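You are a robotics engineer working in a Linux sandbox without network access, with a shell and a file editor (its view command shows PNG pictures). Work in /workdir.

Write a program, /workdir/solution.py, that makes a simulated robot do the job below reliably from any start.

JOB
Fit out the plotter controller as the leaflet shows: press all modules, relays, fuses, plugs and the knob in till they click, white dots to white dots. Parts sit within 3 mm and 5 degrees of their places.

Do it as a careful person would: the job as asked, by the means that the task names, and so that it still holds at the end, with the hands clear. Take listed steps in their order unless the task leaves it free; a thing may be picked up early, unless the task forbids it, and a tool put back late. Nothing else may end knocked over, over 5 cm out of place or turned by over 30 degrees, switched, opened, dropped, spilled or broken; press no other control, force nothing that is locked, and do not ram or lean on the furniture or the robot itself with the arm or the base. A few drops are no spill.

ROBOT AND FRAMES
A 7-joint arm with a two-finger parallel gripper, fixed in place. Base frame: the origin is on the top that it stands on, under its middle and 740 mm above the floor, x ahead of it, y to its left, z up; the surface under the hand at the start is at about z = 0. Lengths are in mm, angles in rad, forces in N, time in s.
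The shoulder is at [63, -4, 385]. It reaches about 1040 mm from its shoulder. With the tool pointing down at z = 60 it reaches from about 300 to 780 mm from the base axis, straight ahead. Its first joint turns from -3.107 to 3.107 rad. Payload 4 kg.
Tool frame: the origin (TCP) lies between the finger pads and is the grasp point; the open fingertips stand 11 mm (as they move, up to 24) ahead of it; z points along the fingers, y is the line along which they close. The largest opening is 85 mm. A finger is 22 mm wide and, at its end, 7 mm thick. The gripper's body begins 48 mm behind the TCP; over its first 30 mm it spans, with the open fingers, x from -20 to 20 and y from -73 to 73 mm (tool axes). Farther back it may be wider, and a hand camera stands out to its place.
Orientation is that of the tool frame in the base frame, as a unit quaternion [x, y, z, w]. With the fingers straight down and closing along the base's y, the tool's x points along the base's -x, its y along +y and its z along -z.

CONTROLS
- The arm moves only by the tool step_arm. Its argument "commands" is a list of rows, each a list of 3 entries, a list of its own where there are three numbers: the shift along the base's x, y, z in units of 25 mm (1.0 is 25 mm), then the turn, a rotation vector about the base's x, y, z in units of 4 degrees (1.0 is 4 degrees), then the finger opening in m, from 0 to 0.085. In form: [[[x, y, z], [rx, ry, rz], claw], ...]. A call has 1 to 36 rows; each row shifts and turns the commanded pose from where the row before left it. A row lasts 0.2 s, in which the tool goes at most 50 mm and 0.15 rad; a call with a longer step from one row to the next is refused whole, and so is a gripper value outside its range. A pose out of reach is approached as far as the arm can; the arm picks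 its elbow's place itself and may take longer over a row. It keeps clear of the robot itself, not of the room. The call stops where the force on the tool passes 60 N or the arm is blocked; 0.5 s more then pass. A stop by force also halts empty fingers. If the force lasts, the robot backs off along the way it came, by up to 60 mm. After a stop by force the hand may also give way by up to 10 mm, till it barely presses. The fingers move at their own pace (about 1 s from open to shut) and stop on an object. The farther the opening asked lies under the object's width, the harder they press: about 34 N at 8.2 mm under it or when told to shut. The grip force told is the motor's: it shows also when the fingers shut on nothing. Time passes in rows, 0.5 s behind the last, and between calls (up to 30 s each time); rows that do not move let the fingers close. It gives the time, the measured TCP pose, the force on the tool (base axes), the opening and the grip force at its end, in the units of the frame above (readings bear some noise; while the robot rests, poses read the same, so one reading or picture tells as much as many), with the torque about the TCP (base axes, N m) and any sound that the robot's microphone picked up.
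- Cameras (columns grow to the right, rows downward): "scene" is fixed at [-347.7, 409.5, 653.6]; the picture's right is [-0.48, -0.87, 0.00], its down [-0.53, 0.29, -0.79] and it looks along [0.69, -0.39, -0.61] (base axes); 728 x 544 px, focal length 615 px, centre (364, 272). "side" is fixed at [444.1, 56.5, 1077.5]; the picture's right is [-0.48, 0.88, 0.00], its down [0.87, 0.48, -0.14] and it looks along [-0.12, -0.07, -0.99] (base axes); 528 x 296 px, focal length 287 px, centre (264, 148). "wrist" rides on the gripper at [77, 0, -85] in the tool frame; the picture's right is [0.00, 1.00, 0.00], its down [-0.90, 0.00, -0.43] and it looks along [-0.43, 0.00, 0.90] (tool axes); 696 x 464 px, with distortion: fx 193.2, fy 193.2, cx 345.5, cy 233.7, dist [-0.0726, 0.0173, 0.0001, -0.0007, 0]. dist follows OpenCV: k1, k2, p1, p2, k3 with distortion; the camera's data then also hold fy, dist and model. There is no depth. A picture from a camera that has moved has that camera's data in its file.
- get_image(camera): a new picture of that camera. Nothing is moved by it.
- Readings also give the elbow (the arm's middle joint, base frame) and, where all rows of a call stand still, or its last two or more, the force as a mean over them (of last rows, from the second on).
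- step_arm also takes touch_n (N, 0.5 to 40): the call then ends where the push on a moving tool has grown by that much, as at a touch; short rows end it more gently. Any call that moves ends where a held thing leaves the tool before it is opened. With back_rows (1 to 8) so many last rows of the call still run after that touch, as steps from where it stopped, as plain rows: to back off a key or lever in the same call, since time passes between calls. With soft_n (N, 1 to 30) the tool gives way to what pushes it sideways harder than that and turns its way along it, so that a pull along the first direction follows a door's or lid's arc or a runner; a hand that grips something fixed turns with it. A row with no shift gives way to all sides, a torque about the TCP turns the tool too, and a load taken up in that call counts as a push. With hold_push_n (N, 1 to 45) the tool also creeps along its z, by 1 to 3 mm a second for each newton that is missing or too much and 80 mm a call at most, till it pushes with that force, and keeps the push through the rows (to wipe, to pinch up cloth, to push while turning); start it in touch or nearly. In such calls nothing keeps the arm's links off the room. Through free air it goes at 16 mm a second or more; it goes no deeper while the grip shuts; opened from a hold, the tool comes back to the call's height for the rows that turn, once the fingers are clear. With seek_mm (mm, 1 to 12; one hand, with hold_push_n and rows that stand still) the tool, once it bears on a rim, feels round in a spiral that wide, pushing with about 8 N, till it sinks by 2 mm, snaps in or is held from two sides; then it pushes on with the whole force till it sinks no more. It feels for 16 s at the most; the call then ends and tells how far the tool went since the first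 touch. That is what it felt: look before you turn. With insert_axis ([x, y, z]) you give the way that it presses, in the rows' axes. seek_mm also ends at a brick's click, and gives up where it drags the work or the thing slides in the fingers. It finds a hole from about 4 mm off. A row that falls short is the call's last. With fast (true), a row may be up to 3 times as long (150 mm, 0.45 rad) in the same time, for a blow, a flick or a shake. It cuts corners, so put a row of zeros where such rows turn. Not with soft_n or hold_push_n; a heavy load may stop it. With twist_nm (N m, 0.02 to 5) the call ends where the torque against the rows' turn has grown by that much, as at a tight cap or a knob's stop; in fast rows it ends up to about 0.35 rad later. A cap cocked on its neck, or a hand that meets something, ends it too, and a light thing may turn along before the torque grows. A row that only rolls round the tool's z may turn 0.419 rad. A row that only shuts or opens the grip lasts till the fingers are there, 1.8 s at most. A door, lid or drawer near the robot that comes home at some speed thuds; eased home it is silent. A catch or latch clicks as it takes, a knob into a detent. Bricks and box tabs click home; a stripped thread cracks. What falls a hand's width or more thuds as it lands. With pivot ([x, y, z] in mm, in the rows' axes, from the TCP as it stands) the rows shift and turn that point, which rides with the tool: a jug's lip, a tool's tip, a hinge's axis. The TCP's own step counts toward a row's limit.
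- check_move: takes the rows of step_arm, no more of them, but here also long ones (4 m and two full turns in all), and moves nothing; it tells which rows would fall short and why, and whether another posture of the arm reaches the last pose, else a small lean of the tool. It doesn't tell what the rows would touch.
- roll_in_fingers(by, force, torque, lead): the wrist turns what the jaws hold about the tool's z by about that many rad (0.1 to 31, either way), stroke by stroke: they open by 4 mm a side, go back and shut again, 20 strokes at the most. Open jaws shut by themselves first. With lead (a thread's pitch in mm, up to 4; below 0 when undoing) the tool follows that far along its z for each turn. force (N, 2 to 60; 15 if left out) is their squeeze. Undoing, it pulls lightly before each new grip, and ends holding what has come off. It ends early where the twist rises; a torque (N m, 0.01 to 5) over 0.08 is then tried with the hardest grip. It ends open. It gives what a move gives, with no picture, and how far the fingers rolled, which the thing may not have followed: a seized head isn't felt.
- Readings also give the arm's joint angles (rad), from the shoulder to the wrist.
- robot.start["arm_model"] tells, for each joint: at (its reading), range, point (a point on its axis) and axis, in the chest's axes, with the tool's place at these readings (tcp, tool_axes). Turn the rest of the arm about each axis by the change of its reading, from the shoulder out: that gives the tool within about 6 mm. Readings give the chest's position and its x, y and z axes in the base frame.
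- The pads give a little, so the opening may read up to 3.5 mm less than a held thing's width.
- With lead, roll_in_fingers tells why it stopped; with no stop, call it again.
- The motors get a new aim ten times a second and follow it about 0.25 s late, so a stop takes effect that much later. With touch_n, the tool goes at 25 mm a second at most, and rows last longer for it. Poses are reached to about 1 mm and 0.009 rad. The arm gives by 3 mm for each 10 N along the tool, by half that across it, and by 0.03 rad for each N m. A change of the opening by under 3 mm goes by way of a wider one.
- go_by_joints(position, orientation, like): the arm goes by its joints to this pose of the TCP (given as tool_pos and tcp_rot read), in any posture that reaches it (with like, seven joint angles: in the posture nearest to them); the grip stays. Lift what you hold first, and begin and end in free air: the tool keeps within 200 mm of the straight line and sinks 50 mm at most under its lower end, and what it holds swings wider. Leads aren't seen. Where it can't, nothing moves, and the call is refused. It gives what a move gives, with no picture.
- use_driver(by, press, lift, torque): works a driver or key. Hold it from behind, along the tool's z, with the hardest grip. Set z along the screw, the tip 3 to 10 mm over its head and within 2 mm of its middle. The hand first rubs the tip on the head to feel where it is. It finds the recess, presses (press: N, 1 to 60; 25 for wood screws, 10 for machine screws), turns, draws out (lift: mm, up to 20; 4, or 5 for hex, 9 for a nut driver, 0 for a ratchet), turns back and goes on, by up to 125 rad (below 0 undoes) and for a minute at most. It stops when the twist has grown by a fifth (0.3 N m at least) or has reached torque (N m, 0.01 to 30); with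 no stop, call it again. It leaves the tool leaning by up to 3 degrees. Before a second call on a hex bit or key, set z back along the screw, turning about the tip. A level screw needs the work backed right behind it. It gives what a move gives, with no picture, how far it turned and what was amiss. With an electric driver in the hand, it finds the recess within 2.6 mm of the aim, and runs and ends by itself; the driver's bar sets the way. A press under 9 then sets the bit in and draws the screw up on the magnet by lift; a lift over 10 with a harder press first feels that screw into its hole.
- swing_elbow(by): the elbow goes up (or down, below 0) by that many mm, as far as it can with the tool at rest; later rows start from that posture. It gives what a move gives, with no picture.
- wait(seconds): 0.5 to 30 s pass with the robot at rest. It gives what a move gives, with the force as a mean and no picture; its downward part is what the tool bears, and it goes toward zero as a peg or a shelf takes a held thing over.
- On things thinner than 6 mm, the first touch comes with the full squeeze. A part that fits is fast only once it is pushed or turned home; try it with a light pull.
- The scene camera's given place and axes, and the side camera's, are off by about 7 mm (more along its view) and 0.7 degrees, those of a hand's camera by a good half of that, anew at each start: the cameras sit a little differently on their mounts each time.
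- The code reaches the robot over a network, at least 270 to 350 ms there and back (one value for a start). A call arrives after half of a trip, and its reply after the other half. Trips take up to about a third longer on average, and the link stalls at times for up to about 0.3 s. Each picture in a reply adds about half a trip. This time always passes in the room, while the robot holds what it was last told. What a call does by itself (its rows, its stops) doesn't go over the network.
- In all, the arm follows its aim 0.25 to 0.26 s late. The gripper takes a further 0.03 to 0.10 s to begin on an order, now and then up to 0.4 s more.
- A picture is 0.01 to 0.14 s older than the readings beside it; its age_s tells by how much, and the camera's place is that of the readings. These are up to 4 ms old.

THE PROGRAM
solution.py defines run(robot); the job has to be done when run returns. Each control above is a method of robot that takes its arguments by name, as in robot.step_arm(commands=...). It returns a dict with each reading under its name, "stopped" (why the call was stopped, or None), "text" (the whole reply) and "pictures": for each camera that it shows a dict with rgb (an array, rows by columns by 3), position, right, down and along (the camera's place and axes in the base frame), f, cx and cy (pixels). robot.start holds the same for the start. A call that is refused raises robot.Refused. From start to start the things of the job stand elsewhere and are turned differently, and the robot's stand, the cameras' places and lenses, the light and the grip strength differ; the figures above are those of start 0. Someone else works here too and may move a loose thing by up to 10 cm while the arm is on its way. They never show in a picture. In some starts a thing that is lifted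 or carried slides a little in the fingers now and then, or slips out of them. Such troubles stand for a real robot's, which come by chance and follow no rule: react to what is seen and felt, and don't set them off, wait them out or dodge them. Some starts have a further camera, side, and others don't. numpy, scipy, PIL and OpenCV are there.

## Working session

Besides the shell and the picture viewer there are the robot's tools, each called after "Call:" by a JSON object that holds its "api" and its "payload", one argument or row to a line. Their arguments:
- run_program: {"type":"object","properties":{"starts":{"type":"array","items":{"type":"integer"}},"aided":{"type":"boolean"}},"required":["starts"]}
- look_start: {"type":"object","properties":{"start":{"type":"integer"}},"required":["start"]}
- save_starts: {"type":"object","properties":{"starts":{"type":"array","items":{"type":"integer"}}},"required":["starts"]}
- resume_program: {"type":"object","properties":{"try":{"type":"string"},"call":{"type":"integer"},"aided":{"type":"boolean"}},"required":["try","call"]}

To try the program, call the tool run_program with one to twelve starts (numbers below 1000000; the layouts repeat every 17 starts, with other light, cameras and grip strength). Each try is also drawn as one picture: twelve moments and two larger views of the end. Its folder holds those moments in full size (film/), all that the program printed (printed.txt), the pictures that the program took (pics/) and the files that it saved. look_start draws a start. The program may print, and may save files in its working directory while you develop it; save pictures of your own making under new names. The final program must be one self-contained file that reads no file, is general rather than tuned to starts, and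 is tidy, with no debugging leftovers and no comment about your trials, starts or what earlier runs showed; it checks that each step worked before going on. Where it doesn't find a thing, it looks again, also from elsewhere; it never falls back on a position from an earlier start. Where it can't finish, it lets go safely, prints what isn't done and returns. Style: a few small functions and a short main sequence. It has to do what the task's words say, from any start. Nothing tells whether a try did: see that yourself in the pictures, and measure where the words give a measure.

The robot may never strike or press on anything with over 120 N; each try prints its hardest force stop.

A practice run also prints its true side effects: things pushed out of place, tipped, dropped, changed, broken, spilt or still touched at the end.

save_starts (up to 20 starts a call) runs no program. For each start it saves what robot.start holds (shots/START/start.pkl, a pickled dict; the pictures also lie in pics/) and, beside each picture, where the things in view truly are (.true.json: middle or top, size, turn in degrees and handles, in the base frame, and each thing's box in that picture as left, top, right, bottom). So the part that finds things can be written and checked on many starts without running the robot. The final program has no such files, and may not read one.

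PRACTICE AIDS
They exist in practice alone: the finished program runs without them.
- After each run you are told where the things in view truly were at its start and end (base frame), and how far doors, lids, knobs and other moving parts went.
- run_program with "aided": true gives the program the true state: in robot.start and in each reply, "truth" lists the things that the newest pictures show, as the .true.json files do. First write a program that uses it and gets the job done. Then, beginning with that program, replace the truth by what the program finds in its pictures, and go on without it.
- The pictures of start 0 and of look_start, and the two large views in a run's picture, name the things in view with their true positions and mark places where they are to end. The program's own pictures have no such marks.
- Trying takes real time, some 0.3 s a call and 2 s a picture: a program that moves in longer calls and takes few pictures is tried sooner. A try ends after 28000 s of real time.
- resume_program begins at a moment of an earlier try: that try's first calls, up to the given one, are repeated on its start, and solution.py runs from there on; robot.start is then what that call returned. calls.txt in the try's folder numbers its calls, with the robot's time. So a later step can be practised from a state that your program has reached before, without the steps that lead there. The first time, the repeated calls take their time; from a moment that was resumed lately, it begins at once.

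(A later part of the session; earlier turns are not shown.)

```bash
cd /workdir && cat src/d_see.py src/e_fit.py src/f_parts.py
```

```text
# ---------------------------------------------------------------- pictures

def tones(rgb):
    """Log brightness, red against green, and yellow against blue."""
    return np.log(np.float32(rgb) + 12) @ np.float32([[1 / 3, 1, 0.5], [1 / 3, -1, 0.5], [1 / 3, 0, -1]])


def sample(image, pixels):
    """The image's values at (..., 2) pixels; zero outside of it."""
    flat = pixels.reshape(-1, 2).astype(np.float32)
    rows = np.resize(flat, (len(flat) // 1024 + 1, 1024, 2))
    values = cv2.remap(image, rows, None, cv2.INTER_LINEAR)
    return values.reshape((-1,) + image.shape[2:])[:len(flat)].reshape(pixels.shape[:-1] + image.shape[2:])


class View:
    """A picture, with the known things that may hide others; for the hand's camera, give the opening and the mount."""

    def __init__(self, picture, opening=None, mount=CAMERA_MOUNT, joints=None):
        axes = np.transpose([picture['right'], picture['down'], picture['along']])
        self.tool = make_pose(Rotation.from_matrix(axes).as_matrix(), picture['position']) @ inverse(CAMERA_MOUNT)
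        self.camera, self.rgb = self.tool @ mount, np.float32(picture['rgb'])
        self.focal = np.array([picture['f'], picture.get('fy', picture['f'])])
        self.centre, self.lens = np.array([picture['cx'], picture['cy']]), np.array(picture.get('dist', np.zeros(5)), float)
        self.free = np.pad(np.ones(self.rgb[4:, 4:, 0].shape, np.uint8), 2)
        self.things, self.joints, self.opening = [], joints, opening
        if opening is not None:
            solids = hand_model(opening).solids
            self.things.append((Model(solids[:2]), self.tool))
            self.mask(Model(solids[4:]), self.tool)

    def mask(self, model, pose):
        """Leaves out what the model covers."""
        height, width = self.free.shape
        rays = self.rays(grid(np.arange(1.5, height, 4), np.arange(1.5, width, 4))[:, ::-1])
        _, face = model.cast((self.camera - pose)[:3, 3] @ pose[:3, :3], rays @ pose[:3, :3])
        self.free = self.free & cv2.erode(cv2.resize(np.uint8(face < 0).reshape(height // 4, -1), (width, height)), np.ones((5, 5)))

    def rays(self, pixels):
        bent = (np.asarray(pixels, float) - self.centre) / self.focal
        flat = cv2.undistortPointsIter(bent[:, None], np.eye(3), self.lens, None, None, (cv2.TERM_CRITERIA_COUNT, 15, 0))
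        return unit(np.c_[flat[:, 0], np.ones(len(flat))]) @ self.camera[:3, :3].T

    def project(self, points):
        local = (points - self.camera[:3, 3]) @ self.camera[:3, :3]
        x, y = (np.clip(local[..., i] / np.maximum(local[..., 2], 1e-3), -4, 4) for i in (0, 1))
        k1, k2, p1, p2, k3 = self.lens
        square = x * x + y * y
        scale = 1 + square * (k1 + square * (k2 + square * k3)) + 2 * (p1 * y + p2 * x)
        return np.stack([x * scale + p2 * square, y * scale + p1 * square], -1) * self.focal + self.centre

    def shows(self, points):
        return sample(self.free, self.project(points)) > 0


# ---------------------------------------------------------------- finding the large things

def surface(model, spacing, facing=Z):
    """Points on the model as seen from afar, with their tones."""
    across = np.arange(-model.radius, model.radius, spacing)
    slanted = turn(facing, 17)[:3, :3] @ np.c_[np.cross(Y, facing), Y]
    eye = model.middle + 3000 * facing
    rays = unit(model.middle + grid(across, across) @ slanted.T - eye)
    depth, face = model.cast(eye, rays)
    hit = face >= 0
    return eye + depth[hit, None] * rays[hit], tones([COLOURS[model.materials[f // 3]] for f in face[hit]])


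def likeness(points, expected, places, views, step):
    """For each (x, y, yaw), how well the pictures' tones at the points correlate with the expected ones."""
    weights, total, count = np.float32((0.4, 1, 1)), 0, 0
    world = np.float32(apply(flat_pose(places), points))
    for view in views:
        pixels = view.project(world)
        seen = np.float32(sample(view.free, pixels))[..., None]
        blur = max(0.6, 0.3 * step * view.focal[0] / view.camera[2, 3])
        found = sample(cv2.GaussianBlur(tones(view.rgb), (0, 0), blur), pixels)
        number = seen.sum(1, keepdims=True) + 1e-3
        a, b = ((v - (v * seen).sum(1, keepdims=True) / number) * seen * weights for v in (found, expected))
        total, count = total + 2 * (a * b).sum((1, 2)), count + (a * a + b * b).sum((1, 2))
    return total / (count + 0.3 * len(points) * np.var(expected * weights, 0).sum())


def locate(surfaces, places, views, step):
    """The place at which all of the surfaces are seen best, refined on ever finer grids."""
    around = grid((-1, 0, 1), (-1, 0, 1), (-0.5, 0, 0.5))
    for keep in (12, 6, 3, 1, 1, 1, 1, 1):
        scores = np.concatenate([np.maximum([likeness(*each, some, views, step) for each in surfaces], 0).prod(0)
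                                 for some in np.array_split(places, len(places) // 400 + 1)])
        best, step = places[np.argsort(-scores)[:keep]], step * 0.62
        places = (best[:, None] + step * around).reshape(-1, 3)
    return flat_pose(best[0])


def places_in(frame, xs, ys, yaws):
    places = grid(xs, ys, yaws)
    return np.c_[apply(frame, places)[:, :2], places[:, 2] + heading(frame[:3, 0])]


def find_workplace(views):
    """The middle between the two trays, with y away from the robot and toward the leaflet."""
    points, expected = surface(TRAY_SIGHT, 24)
    places = np.concatenate([places_in(turn(Z, yaw), range(-630, 631, 30), range(120, 511, 30), [0]) for yaw in range(0, 360, 6)])
    return locate([(apply(place, points), expected) for place in TRAY_PLACES], places, views, 30)


def find_board(views, near):
    places = places_in(near, range(-160, 161, 20), range(-220, 141, 20), range(0, 360, 12))
    return locate([surface(Model(BOARD.solids + [box('table', 130, 95, (-1, 0))]), 7)], places, views, 20)


def find_leaflet(views, workplace):
    points, expected = surface(LEAFLET, 14)
    places = places_in(workplace, range(-220, 221, 20), range(60, 321, 20), range(-16, 17, 8))
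    return locate([(apply(LEAFLET_LEAN, points), expected)], places, views, 20)


def find_tray(views, near):
    places = places_in(near, range(-120, 121, 20), range(-120, 121, 20), range(-30, 31, 10))
    return locate([surface(TRAY_SIGHT, 8)], places, views, 20)


def find_bin(views, leaflet):
    places = places_in(leaflet, np.arange(-620, -220, 12), np.arange(-420, -180, 16), (-4, 0, 4))
    return locate([surface(BIN_SIGHT, 7, unit(X + Z))], places, views, 12)


def white_balance(views, leaflet):
    """The gains that make the leaflet's paper grey."""
    points = apply(leaflet, surface(LEAFLET, 10)[0])
    white = np.percentile(np.concatenate([sample(view.rgb, view.project(points))[view.shows(points)] for view in views]), 75, 0)
    return np.float32(np.clip(white.mean() / white, 0.85, 1.15))


# ---------------------------------------------------------------- fitting a model to pictures

CONTRAST = np.float32([[0.33, 0.7, 0.35], [0.33, -0.7, 0.35], [0.33, 0, -0.7]])
FREE = np.eye(6)
FLAT = FREE[[0, 1, 5]]


def blurred(image, sigma):
    return cv2.GaussianBlur(np.float32(image), (0, 0), sigma).reshape(image.shape)


def spread(image, known, sigma):
    """The local mean of the image where it is known, carried on into the rest."""
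    both = np.dstack([image * known[..., None], known])
    both = blurred(both, sigma) + 1e-4 * both.mean((0, 1)) + 1e-12
    return both[..., :-1] / both[..., -1:]


def plausible(seen, own):
    """The colour nearest to the seen one that light, shade and glare can make of a material's own."""
    level, own_level = seen.mean(-1, keepdims=True), own.mean(-1, keepdims=True)
    tint, own_tint = seen - level, own - own_level
    strength = (tint * own_tint).sum(-1, keepdims=True) / ((own_tint ** 2).sum(-1, keepdims=True) + 1)
    level = np.clip(level, 0.5 * own_level - 10, 1.5 * own_level + 25)
    expected = level + np.clip(strength, 0.45, 1.5) * own_tint
    return expected + np.clip(seen - expected, -0.04 * level, 0.04 * level)


def lit(rgb):
    """The picture of a part, brightened if what the part lies on is in the shade."""
    floors = np.float32([COLOURS[name] for name in ('table', 'wood', 'pcb')])
    floor = floors[np.argmax(unit(floors) @ np.median(rgb, (0, 1)))]
    return rgb * float(np.clip(0.85 * floor.sum() / (np.percentile(rgb.sum(2), 75) + 1), 1, 2.2))


class Patch:
    """The part of a view about a point, resampled as if the camera were aimed at it."""

    def __init__(self, view, middle, radius, spacing):
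        self.eye, self.spacing = view.camera[:3, 3], spacing
        self.distance, self.along = np.linalg.norm(middle - self.eye), unit(middle - self.eye)
        across = unit(np.cross(self.along, (0.8, 0.5, 0.1)))
        self.axes, steps = np.array([across, np.cross(self.along, across)]), np.arange(-radius, radius + 0.01, spacing)
        points = middle + grid(steps, steps) @ self.axes
        self.rays, self.shape = unit(points - self.eye), (len(steps), len(steps))
        pixels = view.project(points).reshape(self.shape + (2,))
        self.rgb, self.free = lit(sample(view.rgb, pixels)), sample(view.free, pixels) > 0
        self.pixel = spacing / np.linalg.norm(np.diff(pixels, axis=0), axis=2).mean()
        self.hidden_from = np.inf
        for model, pose in view.things:
            self.hidden_from = np.minimum(self.hidden_from, self.cast(model, pose)[0].ravel() + 3)

    def cast(self, model, pose):
        depth, face = model.cast((self.eye - pose[:3, 3]) @ pose[:3, :3], self.rays @ pose[:3, :3])
        return depth.reshape(self.shape), np.where(depth < self.hidden_from, face, -1).reshape(self.shape)

    def draw(self, model, pose, blur):
        """The patch, the model drawn over its background in the best-fitting colours, and the model's depth."""
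        depth, face = self.cast(model, pose)
        faces = np.unique(face[face >= 0])
        sigma = np.hypot(blur, 0.8 * self.pixel) / self.spacing
        seen, cover = blurred(self.rgb, blur / self.spacing), blurred(face[..., None] == np.r_[-1, faces], sigma)
        ground = cover[..., :1] * spread(seen, (cover[..., 0] > 0.95) & self.free, sigma + 1.2 / self.spacing)
        own = np.float32([COLOURS[model.materials[f // 3]] for f in faces]).reshape(-1, 3)
        shares = cover[self.free, 1:]
        colours = np.linalg.solve(shares.T @ shares + 0.5 * np.eye(len(faces)), shares.T @ (seen - ground)[self.free] + 0.5 * own)
        drawn = ground + cover[..., 1:] @ np.float32(plausible(colours, own))
        return seen, drawn, spread(np.where(face < 0, 0, depth - self.distance)[..., None], face >= 0, sigma) + self.distance

    def compare(self, model, pose, blur):
        """The misfit, and the normal equations for a step of the pose."""
        seen, drawn, depth = self.draw(model, pose, blur)
        error = (seen - drawn) @ CONTRAST
        square = (error ** 2).sum(2) / 12 ** 2
        slopes = np.stack(np.gradient(drawn @ CONTRAST, self.spacing, axis=(0, 1)), -1)
        used = self.free & ((slopes ** 2).sum((2, 3)) > 9)
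        rays, depth = self.rays[used.ravel()], depth[used]
        pull = slopes[used] @ self.axes
        pull = (pull - (pull @ rays[..., None]) * self.along) * (self.distance / depth)[..., None]
        lever = np.radians(self.eye + depth * rays - pose[:3, 3])
        weight = (1 + square[used]) ** -0.5
        rows = (np.dstack([pull, np.cross(lever[:, None], pull)]) * weight[:, None, None]).reshape(-1, 6)
        return np.log1p(square[self.free]).sum() * self.spacing ** 2, rows.T @ rows, -rows.T @ (error[used] * weight[:, None]).ravel()


def refine(model, pose, patches, freedom, blurs):
    """The pose that fits the patches best, moved only along the rows of freedom, and its misfit."""
    drift = np.zeros(6)
    for blur in blurs:
        misfit, matrix, vector = (sum(terms) for terms in zip(*(patch.compare(model, pose, blur) for patch in patches)))
        matrix = freedom @ matrix @ freedom.T
        step = np.linalg.solve(matrix + (1e-4 * np.trace(matrix) + 1) * np.eye(len(freedom)), freedom @ vector) @ freedom
        drift = 1.4 * step / max(1, np.abs(step / (1, 1, 1, 5, 5, 5)).max()) + 0.6 * drift * (drift @ vector > 0)
        pose = nudged(pose, drift)
    return pose, misfit


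# ---------------------------------------------------------------- the board's marks

def sight_marks(view, board, reach):
    """The marks that are found within reach of where they are expected, and their pixels."""
    step = 0.15 + reach / 40
    wide, narrow = (step * np.arange(-count, count + 1) for count in (int((reach + 3.4) / step), int(3.4 / step)))
    matches = []
    for *mark, radius in MARKS:
        pixels = view.project(apply(board, mark + grid(wide, wide, [0]))).reshape(len(wide), -1, 2)
        spot = blurred(np.hypot(narrow, narrow[:, None]) < radius, 0.5 / step)
        match = cv2.matchTemplate(sample(view.rgb, pixels)[..., 0], spot, cv2.TM_CCOEFF_NORMED)
        matches.append(np.maximum(match, 0) * view.shows(apply(board, [mark])))
    shifts = grid(*[row(len(matches[0]), step)] * 2, [0])
    together = shifts[sum(cv2.dilate(match, np.ones((5, 5))) ** 4 for match in matches).argmax()]
    matches = np.reshape(matches, (len(MARKS), -1)) * (np.linalg.norm(shifts - together, axis=1) < 3.5)
    good = matches.max(1) > 0.72
    return MARKS[good, :3], view.project(apply(board, (MARKS[:, :3] + shifts[matches.argmax(1)])[good]))


def fit_marks(views, board, mount, calibrate=False):
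    """The board's pose and, to calibrate, the camera's true mount, with the marks that bear them out."""
    def changed(step):
        return nudged(board, step[:3] @ FLAT), nudged(mount, step[3:]) if calibrate else mount

    def errors(step):
        pose, camera = changed(step)
        for view in views:
            view.camera = view.tool @ camera
        found = [view.project(apply(pose, marks)) - pixels for view, (marks, pixels) in zip(views, sights)]
        return np.r_[np.concatenate(found).ravel(), 0.01 * step]

    for reach in (15, 8, 3, 1.5):
        sights = [sight_marks(view, board, reach) for view in views]
        step = least_squares(errors, np.zeros(9 if calibrate else 3), loss='cauchy', f_scale=reach / 5).x
        agree = np.hypot(*errors(step)[:-len(step)].reshape(-1, 2).T) < 1
        board, mount = changed(step)
    return board, mount, np.concatenate([marks for marks, _ in sights])[agree]


# ---------------------------------------------------------------- finding the parts

CELL = 2
HUES = dict(green=0.3, orange=0.4, purple=0.12, yellow=0.45, red=0.35, blue=0.45)  # with the least chroma that counts


@dataclass(eq=False)
class Part:
    """A part as seen: how well it matches, and by how much it beats its other poses."""
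    kind: Kind
    pose: np.ndarray
    match: float = 1.0
    lead: float = 9.0

    @property
    def sure(self):
        """Whether its pose is known well enough to fit it."""
        return self.plain or self.match > 0.3 and self.lead > 6

    @property
    def plain(self):
        """Whether there is no call for a further look."""
        return self.match > 0.56 and self.lead > 3

    @property
    def middle(self):
        return apply(self.pose, [self.kind.model.middle])[0]


def dark_blobs(level):
    """How clearly each cell lies in a dark patch that is neither thin nor long."""
    bars = np.ones((4, 4)), np.ones((1, 29)), np.ones((29, 1)), np.eye(21), np.eye(21)[::-1]
    thin, *long = (cv2.morphologyEx(level, cv2.MORPH_CLOSE, np.uint8(bar)) for bar in bars)
    return np.clip((np.min(long, 0) - thin - 0.15) / 0.7, 0, 1)


def round_caps(level):
    """How clearly each cell lies in a bright disc like the knob's cap, which is all that shows of it from above."""
    offsets = grid(row(11, CELL), row(11, CELL)).reshape(11, 11, 1, 2) @ (1, 1j)
    rim = np.abs(np.abs(offsets) - 7) < 1
    down, right = np.gradient(level, axis=(0, 1))
    slope = (down + 1j * right) / np.hypot(np.hypot(down, right), 0.02)
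    roundness = ndimage.convolve(slope ** 3, rim / rim.sum() * np.exp(-3j * np.angle(offsets))).real
    return cv2.dilate(np.float32(np.clip((roundness - 0.55) / 0.2, 0, 1)), np.ones((8, 8)))


def colour_votes(rgb, seen):
    """For top views in cells: how clearly each cell shows each of the hues, and lastly a black part."""
    level, chroma = np.split(tones(rgb), [1], -1)
    along = chroma @ unit(tones([COLOURS[hue] for hue in HUES])[:, 1:]).T
    hues = np.clip((along - np.float32(list(HUES.values()))) / 0.25, 0, 1) * (along == along.max(-1, keepdims=True))
    level = np.where(seen, level[..., 0], level.max())
    black = np.maximum(dark_blobs(level), round_caps(level)) * (1 - hues.max(-1))
    return np.concatenate([hues, black[..., None]], -1)


def differs(rgb, earlier, points):
    """Whether the colours at the points are unlike all that an earlier view showed thereabouts."""
    low, high = (sample(bound(tones(earlier.rgb), np.ones((3, 3))), earlier.project(points)) for bound in (cv2.erode, cv2.dilate))
    return np.abs(tones(rgb) - np.clip(tones(rgb), low, high)).sum(-1) > 0.25


def spots(views, frame, spans, before=()):
    """(strength, colour, point) where the views agree on a patch of colour; with earlier views, only on new ones."""
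    axes = [np.arange(*span, step) for span, step in zip(spans, (CELL, CELL, 8))]
    points = np.float32(apply(frame, grid(*axes))).reshape(*map(len, axes), 3)
    votes, weights = 0, 0.03
    for view, earlier in itertools.zip_longest(views, before):
        rgb, seen = sample(view.rgb, view.project(points)), view.shows(points)
        weight = (seen * (250 / np.linalg.norm(points - view.camera[:3, 3], axis=-1)) ** 4)[..., None]
        new = differs(rgb, earlier, points)[..., None] if earlier else True
        votes, weights = votes + weight * colour_votes(rgb, seen) * new, weights + weight
    votes = ndimage.gaussian_filter(votes / weights, (3.3, 3.3, 0, 0))
    peaks = np.argwhere((votes == ndimage.maximum_filter(votes, (17, 17, 9, 1))) & (votes > 0.025))
    return sorted(((votes[x, y, z, hue], [*HUES, 'black'][hue], np.float64(points[x, y, z])) for x, y, z, hue in peaks),
                  key=lambda spot: -spot[0])


def strangeness(rgb, colours):
    """For each pixel and each colour, how badly the pixel goes with a surface of that colour."""
    seen = rgb[..., None, :]
    return np.log1p((((seen - plausible(seen, np.float32(colours))) @ CONTRAST) ** 2).sum(-1) / 8 ** 2)


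def edges(image, weak):
    """The direction of the edge at each pixel, as its doubled angle's cosine and sine, faded where it is weak."""
    down, right = np.gradient(blurred(image, 0.6), axis=(0, 1))
    doubled = np.stack([(down ** 2 - right ** 2).sum(2), 2 * (down * right).sum(2)])
    return doubled / (np.hypot(*doubled) + weak ** 2)


def resting(model, spin, spot):
    """The model, turned by spin, with its middle over the spot and its lowest point level with it."""
    return shift(spot - np.r_[apply(spin, [model.middle])[0, :2], model.lowest(spin)]) @ spin


def ways_to_lie(model, rests, places, step):
    return [resting(model, turn(Z, yaw) @ turn(X, roll) @ turn(Y, pitch), place)
            for place, (roll, pitch), yaw in itertools.product(places, rests, range(0, 360, step))]


def angle_between(kind, pose, other):
    return min(np.linalg.norm(step_between(pose, other @ turn(Z, spin))[3:]) for spin in kind.spins)


def guesses(kind, views, spot, floor):
    """Rough poses near the spot, for each way to lie, going by the part's colours and edges."""
    model, offsets = kind.model, grid(range(-13, 14), range(-13, 14), (0, TRAY_TOP / 2, TRAY_TOP))
    patches, spectra = [Patch(view, spot, model.radius + 16, (model.radius + 16) / 24) for view in views], []
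    for patch in patches:
        patch.hidden_from = np.inf
        rim = np.r_[patch.rgb[[0, -1], ::5], patch.rgb[::5, [0, -1]].swapaxes(0, 1)].reshape(-1, 3)
        votes = np.sort(strangeness(patch.rgb, rim))[..., 4:5] - strangeness(patch.rgb, [COLOURS[m] for m in model.materials])
        spectra.append(np.fft.rfft2(np.r_[np.moveaxis(votes, 2, 0).clip(-1, 2), 3 * edges(patch.rgb @ CONTRAST, 4)] * patch.free))
    found = []
    for pose in ways_to_lie(model, kind.rests, [np.r_[spot[:2], floor]], 15):
        scores = 0
        for patch, spectrum in zip(patches, spectra):
            masks = patch.cast(model, pose)[1][..., None] // 3 == np.arange(len(model.materials))
            own = np.fft.rfft2(np.r_[np.moveaxis(masks, 2, 0), edges(masks, 0.3)])
            sums = np.fft.fftshift(np.fft.irfft2((spectrum * own.conj()).sum(0), patch.shape))
            scores = scores + sample(np.float32(sums), offsets @ patch.axes[::-1].T / patch.spacing + 24)
        found.append((scores.max(), shift(offsets[scores.argmax()]) @ pose))
    poses = []
    for _, pose in sorted(found, key=lambda entry: -entry[0]):
        wanted = len(poses) < 13 or pose[2, 2] > 0.9 and sum(other[2, 2] > 0.9 for other in poses) < 2
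        if wanted and all(angle_between(kind, pose, other) > 50 for other in poses):
            poses.append(pose)
    return poses


def match_of(model, pose, patches):
    """How much of the detail about the model's place it explains: about 1 at best, 0 or less if it is not there."""
    explained, detail = 0, 1
    for patch in patches:
        seen, drawn, _ = patch.draw(model, pose, 0.7)
        near = (blurred(patch.cast(model, pose)[1] >= 0, 2 / patch.spacing) > 0.1) & patch.free
        bare = spread(seen, ~near & patch.free, 5 / patch.spacing)
        without, left = (np.log1p((((seen - image) @ CONTRAST) ** 2).sum(2) / 12 ** 2)[near].sum() for image in (bare, drawn))
        explained, detail = explained + without - left, detail + without + 0.1 * near.sum()
    return explained / detail


def outline_match(model, pose, patches):
    """The share of the model's outline, thin pins aside, along which the patches have an edge."""
    outlines = [edges(blurred(patch.cast(model, pose)[1][..., None] >= 0, 1.5) > 0.6, 0.1) * patch.free for patch in patches]
    shared = sum((outline * edges(patch.rgb @ CONTRAST, 3 * patch.spacing)).sum() for outline, patch in zip(outlines, patches))
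    return shared / (1 + sum(np.hypot(*outline).sum() for outline in outlines))


def merit(model, pose, misfit, patches):
    return 30 * match_of(model, pose, patches) - misfit / len(patches) / model.radius


def settled(kind, pose, patches, floor):
    """The pose fitted finely, and its merit; it is flat on the floor or a tray unless leaning fits clearly better."""
    model, blurs = kind.model, (1, 1, 0.7, 0.7, 0.5, 0.5)
    up = max(((turn(X, roll) @ turn(Y, pitch))[2, :3] for roll, pitch in kind.rests), key=lambda way: way @ pose[2, :3])
    spin = make_pose(Rotation.align_vectors([Z], [pose[:3, :3] @ up])[0].as_matrix() @ pose[:3, :3], np.zeros(3))
    middle = apply(pose, [model.middle])[0]
    fits = [refine(model, resting(model, spin, np.r_[middle[:2], floor + rise]), patches, FLAT, blurs) for rise in (0, TRAY_TOP)]
    fits.append(refine(model, pose, patches, FREE, blurs * 2))
    merits = np.array([merit(model, *fit, patches) for fit in fits]) - (0, 0, 4)
    return fits[merits.argmax()][0], merits.max()


def recognise(kind, views, spot, floor=0.0):
    """The part of this kind that best explains the views near the spot."""
    model, poses = kind.model, guesses(kind, views, spot, floor)
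    patches = [Patch(view, spot, model.radius + 14, 0.9) for view in views]
    poses = [refine(model, pose, patches, FREE[[0, 1, 2, 5]], (1.5, 1.5, 1))[0] for pose in poses]
    for keep in (7, 4):
        fits = [refine(model, pose, patches, FREE, (1.5, 1.2, 1, 1, 0.8)) for pose in poses]
        poses = [pose for pose, _ in sorted(fits, key=lambda fit: -merit(model, *fit, patches))[:keep]]
    patches = [Patch(view, apply(poses[0], [model.middle])[0], model.radius + 6, 0.5) for view in views]
    fits = sorted((settled(kind, pose, patches, floor) for pose in poses), key=lambda fit: -fit[1])
    fits += [settled(kind, fits[0][0] @ turn(Z, spin), patches, floor) for spin in (0, 180)]
    (pose, best), *others = sorted(fits, key=lambda fit: -fit[1])
    rival = max((fit[1] for fit in others if angle_between(kind, pose, fit[0]) > 40), default=-np.inf)
    return Part(kind, pose, min(match_of(model, pose, patches), 1.5 * outline_match(model, pose, patches)), best - rival)
```

```bash
cd /workdir && cat src/g_bench.py src/h_grasp.py
```

```text
# ---------------------------------------------------------------- the bench and what is on it

class Bench:
    """What is known about the workplace, and the ways to look at it. Its frame starts at the bin and at the leaflet."""

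    def __init__(self, arm):
        self.arm, self.loose, self.fitted, self.trays = arm, [], [], []
        self.furniture, self.board, self.frame = [], None, None
        self.board_views, self.last_seen, self.unseen = [], None, None

    def things(self, without=None):
        """The models and poses of what lies on the table."""
        things = [(part.kind.model, part.pose) for part in self.loose + self.fitted if part is not without]
        return things + list(zip(TRAYS, self.trays)) + ([] if self.board is None else [(BOARD, self.board)])

    def obstacles(self, without=None, margin=1.0):
        boxes = STAND.boxes() + TABLE.boxes()
        for model, pose in self.furniture:
            boxes += model.hull(pose, 4 * min(margin, 1)) if model is LEAFLET else model.boxes(pose, min(margin, 1) * (4 - 3 * Z))
        for model, pose in self.things(without):
            boxes += model.boxes(pose, 0 if model is BOARD else margin * (1 - np.abs(pose[2, :3])))
        return boxes

    def look(self):
        view = self.arm.look()
        view.things += self.things()
        view.mask(STAND, np.eye(4))
        return view

    def look_at(self, target, distance, slant, earlier=()):
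        """A view of the target from about that far and that slant, and from another side than the earlier views."""
        arm, solid = self.arm, self.obstacles()
        obstacles = solid + self.unseen
        yaw, tilt, bearing, zenith, stretch = grid(range(0, 360, 20), (-35, -20, 0, 20), (-90, -40, 0, 40, 90, 180),
                                                   (10, 25, 40, 55), (1, 1.25, 1.6, 2.1, 3)).T
        toward = (turn(Z, yaw + bearing) @ turn(Y, -zenith))[:, :3, 2]
        axes = (turn(Z, yaw) @ turn(Y, tilt) @ POINTING_DOWN)[:, :3, :3]
        eyes = target + distance * stretch[:, None] * toward
        poses = make_pose(axes, eyes - axes @ arm.mount[:3, 3])
        right, down, along = np.einsum('ni,nij->jn', -toward, axes @ arm.mount[:3, :3])
        costs = 4 * np.log(stretch) + np.abs(zenith - slant) / 25 + np.abs(bearing) / 200
        for view in earlier:
            costs += 4 * np.exp(-(np.linalg.norm(toward - unit(view.camera[:3, 3] - target), axis=1) * 45 / slant) ** 2)
        rows = np.flatnonzero((np.abs(right) < 0.7 * along) & (down > -0.75 * along) & (down < 0.02 * along))
        for some in np.array_split(rows[np.argsort(costs[rows])], 25):
            some = some[((obstacles + TRUNK).gaps(arm.hand(), poses[some], 15) >= 15) & solid.leave_sight(target, eyes[some])]
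            strains, postures = arm.kinematics.postures(poses[some, None], obstacles, arm.joints)
            total = costs[some] + strains + 0.5 * np.abs(postures - arm.joints).max(1)
            for best in np.argsort(total)[:min(2, np.isfinite(total).sum())]:
                with contextlib.suppress(NoWay):
                    arm.travel(poses[some[best]], postures[best], obstacles)
                    return self.look()
        raise NoWay('no place to look from')

    def set_fingers(self, opening):
        """Sets the empty fingers, after going into the open if they might touch something as they move."""
        swept = hand_model(min(opening, self.arm.opening), abs(opening - self.arm.opening))
        if self.obstacles().gaps(swept.boxes(), self.arm.pose[None], 2)[0] < 2:
            self.look_at(self.board[:3, 3], 220, 15)
        self.arm.set_fingers(opening)

    def look_over(self, targets, distance, slant, vary=False):
        """Views of those targets that can be seen; with vary, each from another side."""
        views = []
        for target in targets:
            with contextlib.suppress(NoWay):
                views.append(self.look_at(target, distance, slant, views if vary else ()))
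        if not views:
            raise NoWay('no place to look from')
        return views

    def place_furniture(self, views, workplace):
        leaflet = find_leaflet(views, workplace)
        corner = find_bin(views, leaflet)
        self.frame = leaflet @ shift(apply(inverse(leaflet), [corner[:3, 3]])[0] * X)
        self.furniture = [(LEAFLET, leaflet @ LEAFLET_LEAN), (LEAFLET_STAND, leaflet), (BIN, corner),
                          (WALLS, make_pose(leaflet[:3, :3], corner[:3, 3]))]
        self.trays = [find_tray(views, near) for near in workplace @ TRAY_PLACES]

    def explore(self):
        """Finds the furniture, the trays and the board, and calibrates the hand's camera on the board's marks."""
        arm, self.unseen = self.arm, TABLE.boxes(shift(290 * Z))
        first = self.look()
        arm.glide(make_pose(arm.aim[:3, :3], SHOULDER + 380 * unit((arm.pose[:3, 3] - SHOULDER) * (1, 1, 0))), pace=30)
        scene = View(arm.robot.get_image(camera='scene')['pictures']['scene'])
        scene.mask(Model(STAND.solids[:3]), np.eye(4))
        workplace = find_workplace([scene, first, self.look()])
        self.furniture = [(WALLS, workplace @ shift((-450, -180, 0)))]
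        views = self.look_over(apply(workplace, [-280 * X, 280 * X, 0 * X]), 450, 10)
        workplace = find_workplace([scene] + views)
        self.board = find_board(views, workplace)
        self.place_furniture(views, workplace)
        self.unseen = TABLE.boxes(shift(30 * Z))
        self.board_views = self.look_over(apply(self.board, BOARD_SIGHTS), 140, 30, vary=True)
        board, mount, marks = fit_marks(self.board_views, self.board, arm.mount, calibrate=True)
        if len(marks) < 30:
            raise Setback('the board was not found')
        self.board, arm.mount, gains = board, mount, white_balance(views, self.furniture[0][1])
        for view in views + self.board_views:
            view.camera, view.rgb = view.tool @ mount, view.rgb * gains
        arm.gains = arm.gains * gains
        self.place_furniture(views, workplace)

    def check_board(self, view):
        """Makes sure of the board's pose, looking further if this view does not bear it out; tells whether it did."""
        board, _, marks = fit_marks([view], self.board, self.arm.mount)
        if len(marks) >= 5 and np.abs(apply(board, marks) - apply(self.board, marks)).max() < 1.2:
            return True
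        views = self.look_over(apply(self.board, BOARD_SIGHTS[::2]), 170, 20, vary=True)
        board, _, marks = fit_marks(views, self.board, self.arm.mount)
        if len(marks) < 14:
            board, _, marks = fit_marks(views, find_board(views, self.board), self.arm.mount)
        if len(marks) < 14:
            raise Setback('the board was not found')
        move, self.board = board @ inverse(self.board), board
        for part in self.fitted:
            part.pose = move @ part.pose
        for view in self.board_views:
            view.tool, view.camera = move @ view.tool, move @ view.camera
        return False

    def missing(self, colour):
        known = [part.kind for part in self.loose + self.fitted]
        return [kind for kind in LEAFLET_ORDER if kind.colour == colour and known.count(kind) < len(kind.places)]

    def next_part(self, kind):
        """A loose part of this kind: the one that was just put down, or else the one that has waited longest."""
        parts = [part for part in self.loose if part.kind is kind]
        if not parts:
            raise Setback(f'no {kind.name} was found')
        self.loose.sort(key=lambda part: part is not parts[-1])
        return parts[-1]

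    def lose(self, part):
        """Forgets where the part lies, as it is about to be touched."""
        self.loose.remove(part)
        self.last_seen = part.middle

    def is_taken(self, spot, colour):
        """Whether a known part accounts for that colour at the spot."""
        return any(part.kind.model.hull(part.pose).distances(spot)[0] < (9 if colour in (part.kind.colour, 'black') else -2)
                   for part in self.loose + self.fitted)

    def off_board(self, views):
        """The views without the fingers, the furniture, the board and what is fitted to it."""
        views, fixed = [copy.copy(view) for view in views], [(part.kind.model, part.pose) for part in self.fitted]
        for view in views:
            fingers = Model(hand_model(view.opening).solids[:4])
            for model, pose in self.furniture + fixed + [(BOARD, self.board), (fingers, view.tool)]:
                view.mask(model, pose)
        return views

    def inspect(self, spot, colour):
        """The part that best explains a spot of that colour, looked at closely and, while in doubt, from more sides."""
        beyond = BOARD_BASE.hull(self.board).distances(spot * (1, 1, 0) + 10 * Z)[0]
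        floors = [0] * int(beyond > -8) + [PCB, PCB + 15] * int(beyond < 0)
        views = self.look_over([spot] * 3, 100, 35, vary=True)
        if beyond > 0:
            closer = spots(self.off_board(views), shift(spot * (1, 1, 0)), ((-60, 61), (-60, 61), (4, 21)))
            spot = min((point for _, hue, point in closer if hue == colour and np.linalg.norm(point - spot) < 28),
                       key=lambda point: np.linalg.norm(point - spot), default=spot)
        kinds = [kind for kind in LEAFLET_ORDER if kind.colour == colour]
        part, floor = max(((recognise(kind, views, spot, floor), floor) for kind in kinds for floor in floors),
                          key=lambda pair: pair[0].match)
        with contextlib.suppress(NoWay):
            while len(views) < 5 and part.match > 0.3 and not part.plain:
                views.append(self.look_at(part.middle, 100, 45, views))
                part = recognise(part.kind, views, part.middle, floor)
        return part

    def note(self, part):
        """Adds the part to the loose ones, if it is one that is missing and there is room for it where it seems to be."""
        solid = STAND.boxes() + BOARD_BASE.boxes(self.board) if part.match > 0.72 else self.obstacles(margin=0)
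        if (part.kind in self.missing(part.kind.colour) and part.match > part.kind.least_match
                and solid.gaps(part.kind.model.boxes(), part.pose[None], 1)[0] > -2.5 and not self.is_taken(part.middle, None)):
            self.loose.insert(0, part)

    def follow_up(self, found, colours):
        """Inspects the spots until no part of these colours is missing; doubtful finds count last."""
        for colour in colours:
            doubtful = []
            for spot in [spot for _, hue, spot in found if hue == colour and not self.is_taken(spot, colour)][:8]:
                if self.missing(colour) and not self.is_taken(spot, colour):
                    with contextlib.suppress(NoWay):
                        part = self.inspect(spot, colour)
                        (self.note if part.plain else doubtful.append)(part)
            for part in sorted(doubtful, key=lambda part: -part.match):
                self.note(part)

    def track_trays(self, views, near=None):
        """Brings the trays' poses up to date; given a point, only if a tray close to it has clearly moved."""
        for number, (model, before) in enumerate(zip(TRAYS, self.trays)):
            if near is None or np.linalg.norm(before[:3, 3] - near) < 200:
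                tray = find_tray(views, before)
                nearest = sorted(views, key=lambda view: np.linalg.norm((view.camera - tray)[:3, 3]))[:4]
                tray, _ = refine(model, tray, [Patch(view, tray[:3, 3], 220, 2) for view in nearest], FLAT, (2,) * 6)
                if near is None or np.linalg.norm(step_between(before, tray)) > 4:
                    self.trays[number] = tray

    def search_table(self, colours):
        views = self.look_over(apply(self.frame, SURVEY + np.random.uniform(-50, 50, 3) * (1, 1, 0)), 250, 15)
        self.track_trays(views)
        self.follow_up(spots(self.off_board(views), self.frame, ((0, 1070), (-570, 170), (4, 21))), colours)

    def search_near(self, colour, point):
        frame = shift(point * (1, 1, 0))
        views = self.look_over(apply(frame, [60 * X, 60 * Y, -40 * (X + Y)]), 220, 15)
        self.track_trays(views, frame[:3, 3])
        self.follow_up(spots(self.off_board(views), frame, ((-170, 171), (-170, 171), (4, 21))), [colour])

    def search_board(self, colour):
        """Looks for a part that fell onto the board, from the places where it was seen empty."""
        views, before = [], []
        self.check_board(self.look_at(self.board[:3, 3], 170, 20))
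        for earlier in self.board_views:
            with contextlib.suppress(NoWay):
                self.arm.travel(earlier.tool, earlier.joints, self.obstacles() + self.unseen)
                views, before = views + [self.look()], before + [earlier]
        for view, part in itertools.product(views, self.fitted):
            view.mask(part.kind.model, part.pose)
        if views:
            self.follow_up(spots(views, self.board, ((-140, 141), (-105, 106), (12, 45)), before), [colour])

    def search(self, kind):
        """Looks for a part that is not accounted for: where one was last seen, on the board, then everywhere."""
        self.set_fingers(85)
        if self.last_seen is not None:
            self.search_near(kind.colour, self.last_seen)
        if kind in self.missing(kind.colour):
            self.search_board(kind.colour)
        if kind in self.missing(kind.colour):
            self.search_table([kind.colour])

    def seats(self, kind):
        """The poses in which a part of this kind may still be fitted."""
        poses = [self.board @ shift((*place, PCB + kind.seat)) for place in kind.places]
        return [pose @ turn(Z, spin) for pose in poses for spin in kind.spins
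                if all(np.linalg.norm((part.pose - pose)[:3, 3]) > 8 for part in self.fitted)]


# ---------------------------------------------------------------- choosing a grasp

SWEEP = 7.0
STEEPEST = 76


@dataclass
class Grasp:
    """The tool's pose in the part's frame, and the part's width between the pads."""
    hold: np.ndarray
    width: float


@dataclass
class Nudge:
    """Poses of the shut hand with its tip on the part or behind it, and the shift that slides it along its floor."""
    starts: np.ndarray
    stroke: np.ndarray
    floor: float
    outcome: Part


def lean_of(rise):
    """By how much the tool leans from pointing straight down, for the upward part of its z."""
    return np.degrees(np.arccos(np.clip(-rise, -1, 1)))


@functools.cache
def holds(kind):
    """All ways to hold a part, by its first solid, further handles or its ends: tool poses, widths, pad areas, costs."""
    found, body = [], kind.model.solids[0]
    handles = [(spans, axis) for _, spans, round_about in (body, *kind.more_handles) for axis in range(1 + (round_about < 0))]
    handles += [(np.r_[body[1][:2], [(0, kind.model.high[2])]], 2)] * ((0, 0) in kind.rests)
    half_turn, pitch, side, depth = grid((0, 180), np.arange(-180, 180, 7.5), range(-12, 13, 2), np.arange(-14, 9, 0.7)).T
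    for spans, axis in handles:
        middle, size, across = spans.mean(1), np.ptp(spans, axis=1), turn((Z, 0 * Y, X)[axis], 90)
        tips = shift(middle) @ across @ turn(Z, half_turn) @ turn(Y, 180 + pitch) @ shift(np.c_[side, 0 * side, depth])
        face = apply(inverse(tips), middle + size * np.insert(grid(row(12, 1 / 12), row(12, 1 / 12)), axis, 0, 1))
        area = (np.clip(11.5 - np.abs(face[..., 0]), 0, 1) * np.clip(0.5 - face[..., 2], 0, 1)).mean(1) * size.prod() / size[axis]
        poses, good = tips @ shift(-tip_reach(size[axis]) * Z), area > 20
        proud = [solid for solid in kind.model.solids if np.abs(solid[1][axis] - middle[axis]).max() > size[axis] / 2 + 0.6]
        if proud:
            good[good] = Model(proud).boxes().gaps(Model(hand_model(size[axis]).solids[:2]).boxes(), poses[good], 1) >= 1
        costs = 12 / np.sqrt(area + 1) + np.abs(side) / 20 + (axis == 2)
        found.append([each[good] for each in (poses, np.full(len(area), size[axis]), area, costs)])
    return [np.concatenate(each) for each in zip(*found)]


def backed_off(poses, share=1.0):
    """The poses that the hand comes in from: above, or back along the fingers where the robot's plate overhangs."""
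    covered = STAND.boxes().distances(poses[..., :3, 3] * (1, 1, 0) + 80 * Z).min(-1) < 35
    return shift(share * np.where(covered[..., None], -60 * poses[..., :3, 2], 45 * Z)) @ poses


def access(arm, poses, hand, obstacles):
    """For each pose, the cost of coming in to it (inf if it cannot be done) and the posture to start from."""
    costs, postures = np.full(len(poses), np.inf), np.zeros((len(poses), 7))
    span, gaps = np.linalg.norm(wrist_of(poses), axis=1), np.full(len(poses), 4.0)
    rows = np.flatnonzero((lean_of(poses[:, 2, 2]) < STEEPEST) & (span > 250) & (span < UPPER_ARM + FOREARM))
    for share in (0, 0.27, 1):
        gaps[rows] = np.minimum(gaps[rows], obstacles.gaps(hand, backed_off(poses[rows], share), 4))
        rows = rows[gaps[rows] > 0.8]
    paths = np.stack([backed_off(poses[rows]), poses[rows]], 1)
    strains, postures[rows] = arm.kinematics.postures(paths, obstacles, arm.joints)
    costs[rows] = 0.4 * strains + 0.5 / gaps[rows] + lean_of(poses[rows, 2, 2]) / 50
    return costs, postures


def choose_grasp(arm, part, goals, obstacles, firm=False):
    """The best Grasp, if there is one, to carry the part to one of the goals; a firm one will do for pressing it in."""
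    poses, widths, areas, costs = holds(part.kind)
    ends = part.pose @ turn(Z, part.kind.spins), np.reshape(goals, (-1, 4, 4))
    first, last = (lean_of(choices[:, 2, :3] @ poses[:, :3, 2].T).min(0, initial=180) for choices in ends)
    usable = (first < STEEPEST) & ((last < 32) & (areas > 35) if firm else last < STEEPEST)
    bounds = np.where(usable, costs + (first + last) / 50 + 0.6, np.inf)
    best, least = None, np.inf
    for some, width in itertools.product(np.array_split(np.argsort(bounds), 60 * np.arange(1, 30) ** 2), np.unique(widths)):
        rows = some[(widths[some] == width) & (bounds[some] < least)]
        totals = costs[rows]
        for choices in ends:
            if len(rows):
                extra, _ = access(arm, (choices @ poses[rows, None]).reshape(-1, 4, 4), hand_model(width, SWEEP).boxes(), obstacles)
                totals = totals + extra.reshape(len(rows), -1).min(1)
                rows, totals = rows[totals < least], totals[totals < least]
        if len(rows):
            best, least = Grasp(poses[rows[totals.argmin()]], width), totals.min()
    return best


def openness(points, obstacles):
    """How easily the hand gets at things that lie at these points, which are all on one level."""
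    near, tall = (obstacles.above(level).distances(points).min(1) for level in (points[0, 2] + 1, 50))
    strain = np.abs(np.hypot(*(points - SHOULDER)[:, :2].T) - 480)
    return np.minimum(near, 60) + np.minimum(tall, 200) / 5 - strain / 6 - 2 * np.maximum(strain - 260, 0)


def free_spots(bench, obstacles):
    """Two open places on the table or a tray, where the hand can lean any way."""
    areas = [apply(bench.frame, grid(range(60, 1000, 15), range(-460, 0, 15), [0]))]
    areas += [apply(tray, grid(range(-85, 86, 15), range(-90, 91, 15), [TRAY_TOP])) for tray in bench.trays]
    points = np.concatenate(areas)
    scores = np.concatenate([openness(area, obstacles) for area in areas]) - np.linalg.norm(points - bench.arm.pose[:3, 3], axis=1) / 40
    best = points[scores.argmax()]
    return [best, points[(scores - 100 * (np.linalg.norm(points - best, axis=1) < 150)).argmax()]]


def lay_bys(bench, kind, obstacles):
    """Lists of poses to put a part down in for a new grasp, from the most useful to the least."""
    model, places = kind.model, free_spots(bench, obstacles)
    sides = [rest for rest in kind.rests if 80 < abs(sum(rest)) < 100]
    if (0, 0) in kind.rests:
        yield ways_to_lie(model, [(0, 0)], places, 30)
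        lean, lying = 52.5, np.array(ways_to_lie(model, sides, places, 30))
    else:
        # A fuse cannot stand. Lying on top of a fitted driver, it can be taken from the side with the whole of the pads.
        tops = [apply(part.pose, [(0, 2.5, 21.8)])[0] for part in bench.fitted if part.kind is DRIVER] or places
        lean, lying = 67.5, np.array(ways_to_lie(model, sides, tops, 15)) @ shift(-2.7 * Z)
    tools = (shift(apply(lying, [model.spans[0].mean(1)])[:, 0] + 5 * Z) @ turn(Z, heading(lying[:, :3, 2]))
             @ turn(Y, lean) @ POINTING_DOWN @ shift(-22 * Z))
    yield lying[np.isfinite(access(bench.arm, tools, hand_model(np.ptp(model.spans[0, 0]), SWEEP).boxes(), obstacles)[0])]
    yield ways_to_lie(model, sides, places, 30)
    yield ways_to_lie(model, [(180, 0)], places, 30)


def ways_out(part, foot, obstacles):
    """Shifts by which the part can slide along its floor, those that lead furthest into the open first."""
    longest = 39 if foot[2] == TRAY_TOP else 150  # A tray comes along if the part catches on one of its nests.
    floor = obstacles.poses[obstacles.distances(foot - Z).argmin()]
    shifts = np.arange(0, longest + 1, 3)[:, None, None] * turn(Z, heading(floor[:3, 0]) + np.arange(0, 360, 5))[:, :3, 0]
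    good = obstacles.distances(foot - Z + shifts + 6 * unit(shifts)).min(2) < 0
    for level in (foot[2] + 1, foot[2] + 12):
        gaps = obstacles.above(level).gaps(part.kind.model.boxes(part.pose), shift(shifts.reshape(-1, 3)), 1.5)
        good &= gaps.reshape(good.shape) > gaps[0] - 0.3
    shifts = shifts[2:][np.logical_and.accumulate(good[2:])]
    if len(shifts):
        shifts = shifts[np.argsort(-openness(foot + shifts, obstacles) + np.random.uniform(0, 3, len(shifts)))]
    return shifts[np.sort(np.unique(shifts // 20, return_index=True, axis=0)[1])]


def nudges(arm, part, obstacles):
    """The Nudges that the arm can make. Mostly, a flat part is first tried from above and a tall one from behind."""
    model, hand, pads = part.kind.model, hand_model(0).boxes(), Model(hand_model(0).solids[:2]).hull()
    solids, lifts = model.boxes(part.pose), shift(np.arange(1.5, 48, 2)[:, None] * Z)
    low, high = heights(solids.poses, solids.halves)
    foot = np.r_[part.middle[:2], min((0, TRAY_TOP, PCB), key=lambda level: abs(low.min() - level))]
    yaw, pitch, roll = grid(range(0, 360, 10), range(-60, 61, 10), range(-60, 61, 10)).T
    spins = turn(Z, yaw) @ turn(Y, pitch) @ turn(X, roll) @ POINTING_DOWN
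    tools = shift(foot) @ spins @ shift(np.sign(spins[:, 2, :3].round(3)) * (11, 7, tip_reach(0)))
    costs, _ = access(arm, shift((high.max() - foot[2]) * Z) @ tools, hand, obstacles)
    tools = tools[np.argsort(costs)[:min(80, np.isfinite(costs).sum())]]
    backs = np.roll([model.radius / 4, model.radius + 10], (high.max() - foot[2] > 11) + (np.random.random() < 0.2))
    for back in (*backs, -model.radius / 3):
        for way in ways_out(part, foot, obstacles):
            starts = lifts[:, None] @ shift(-back * unit(way)) @ tools
            clear = solids.gaps(pads, starts.reshape(-1, 4, 4), 1).reshape(starts.shape[:2]) > 0
            starts, stroke = starts[clear.argmax(0), np.arange(len(tools))], way + back / 4 * unit(way)
            for moved in shift(np.linspace(0, stroke, 2 + int(np.linalg.norm(stroke) / 20))):
                starts = starts[np.isfinite(access(arm, moved @ starts, hand, obstacles)[0])]
            if len(starts):
                yield Nudge(starts, stroke, foot[2], Part(part.kind, shift(way) @ part.pose))


def choose_nudge(arm, part, obstacles):
    """A Nudge after which the part can be grasped, or else the one that leads furthest into the open."""
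    others = []
    for nudge in nudges(arm, part, obstacles):
        if choose_grasp(arm, nudge.outcome, [nudge.outcome.pose], obstacles):
            return nudge
        others.append(nudge)
    if not others:
        raise NoWay(f'no way to get at the {part.kind.name}')
    ends = np.array([(*nudge.outcome.middle[:2], nudge.floor) for nudge in others])
    return others[np.argmax(openness(ends, obstacles) + np.linspace(10, 0, len(others)))]
```

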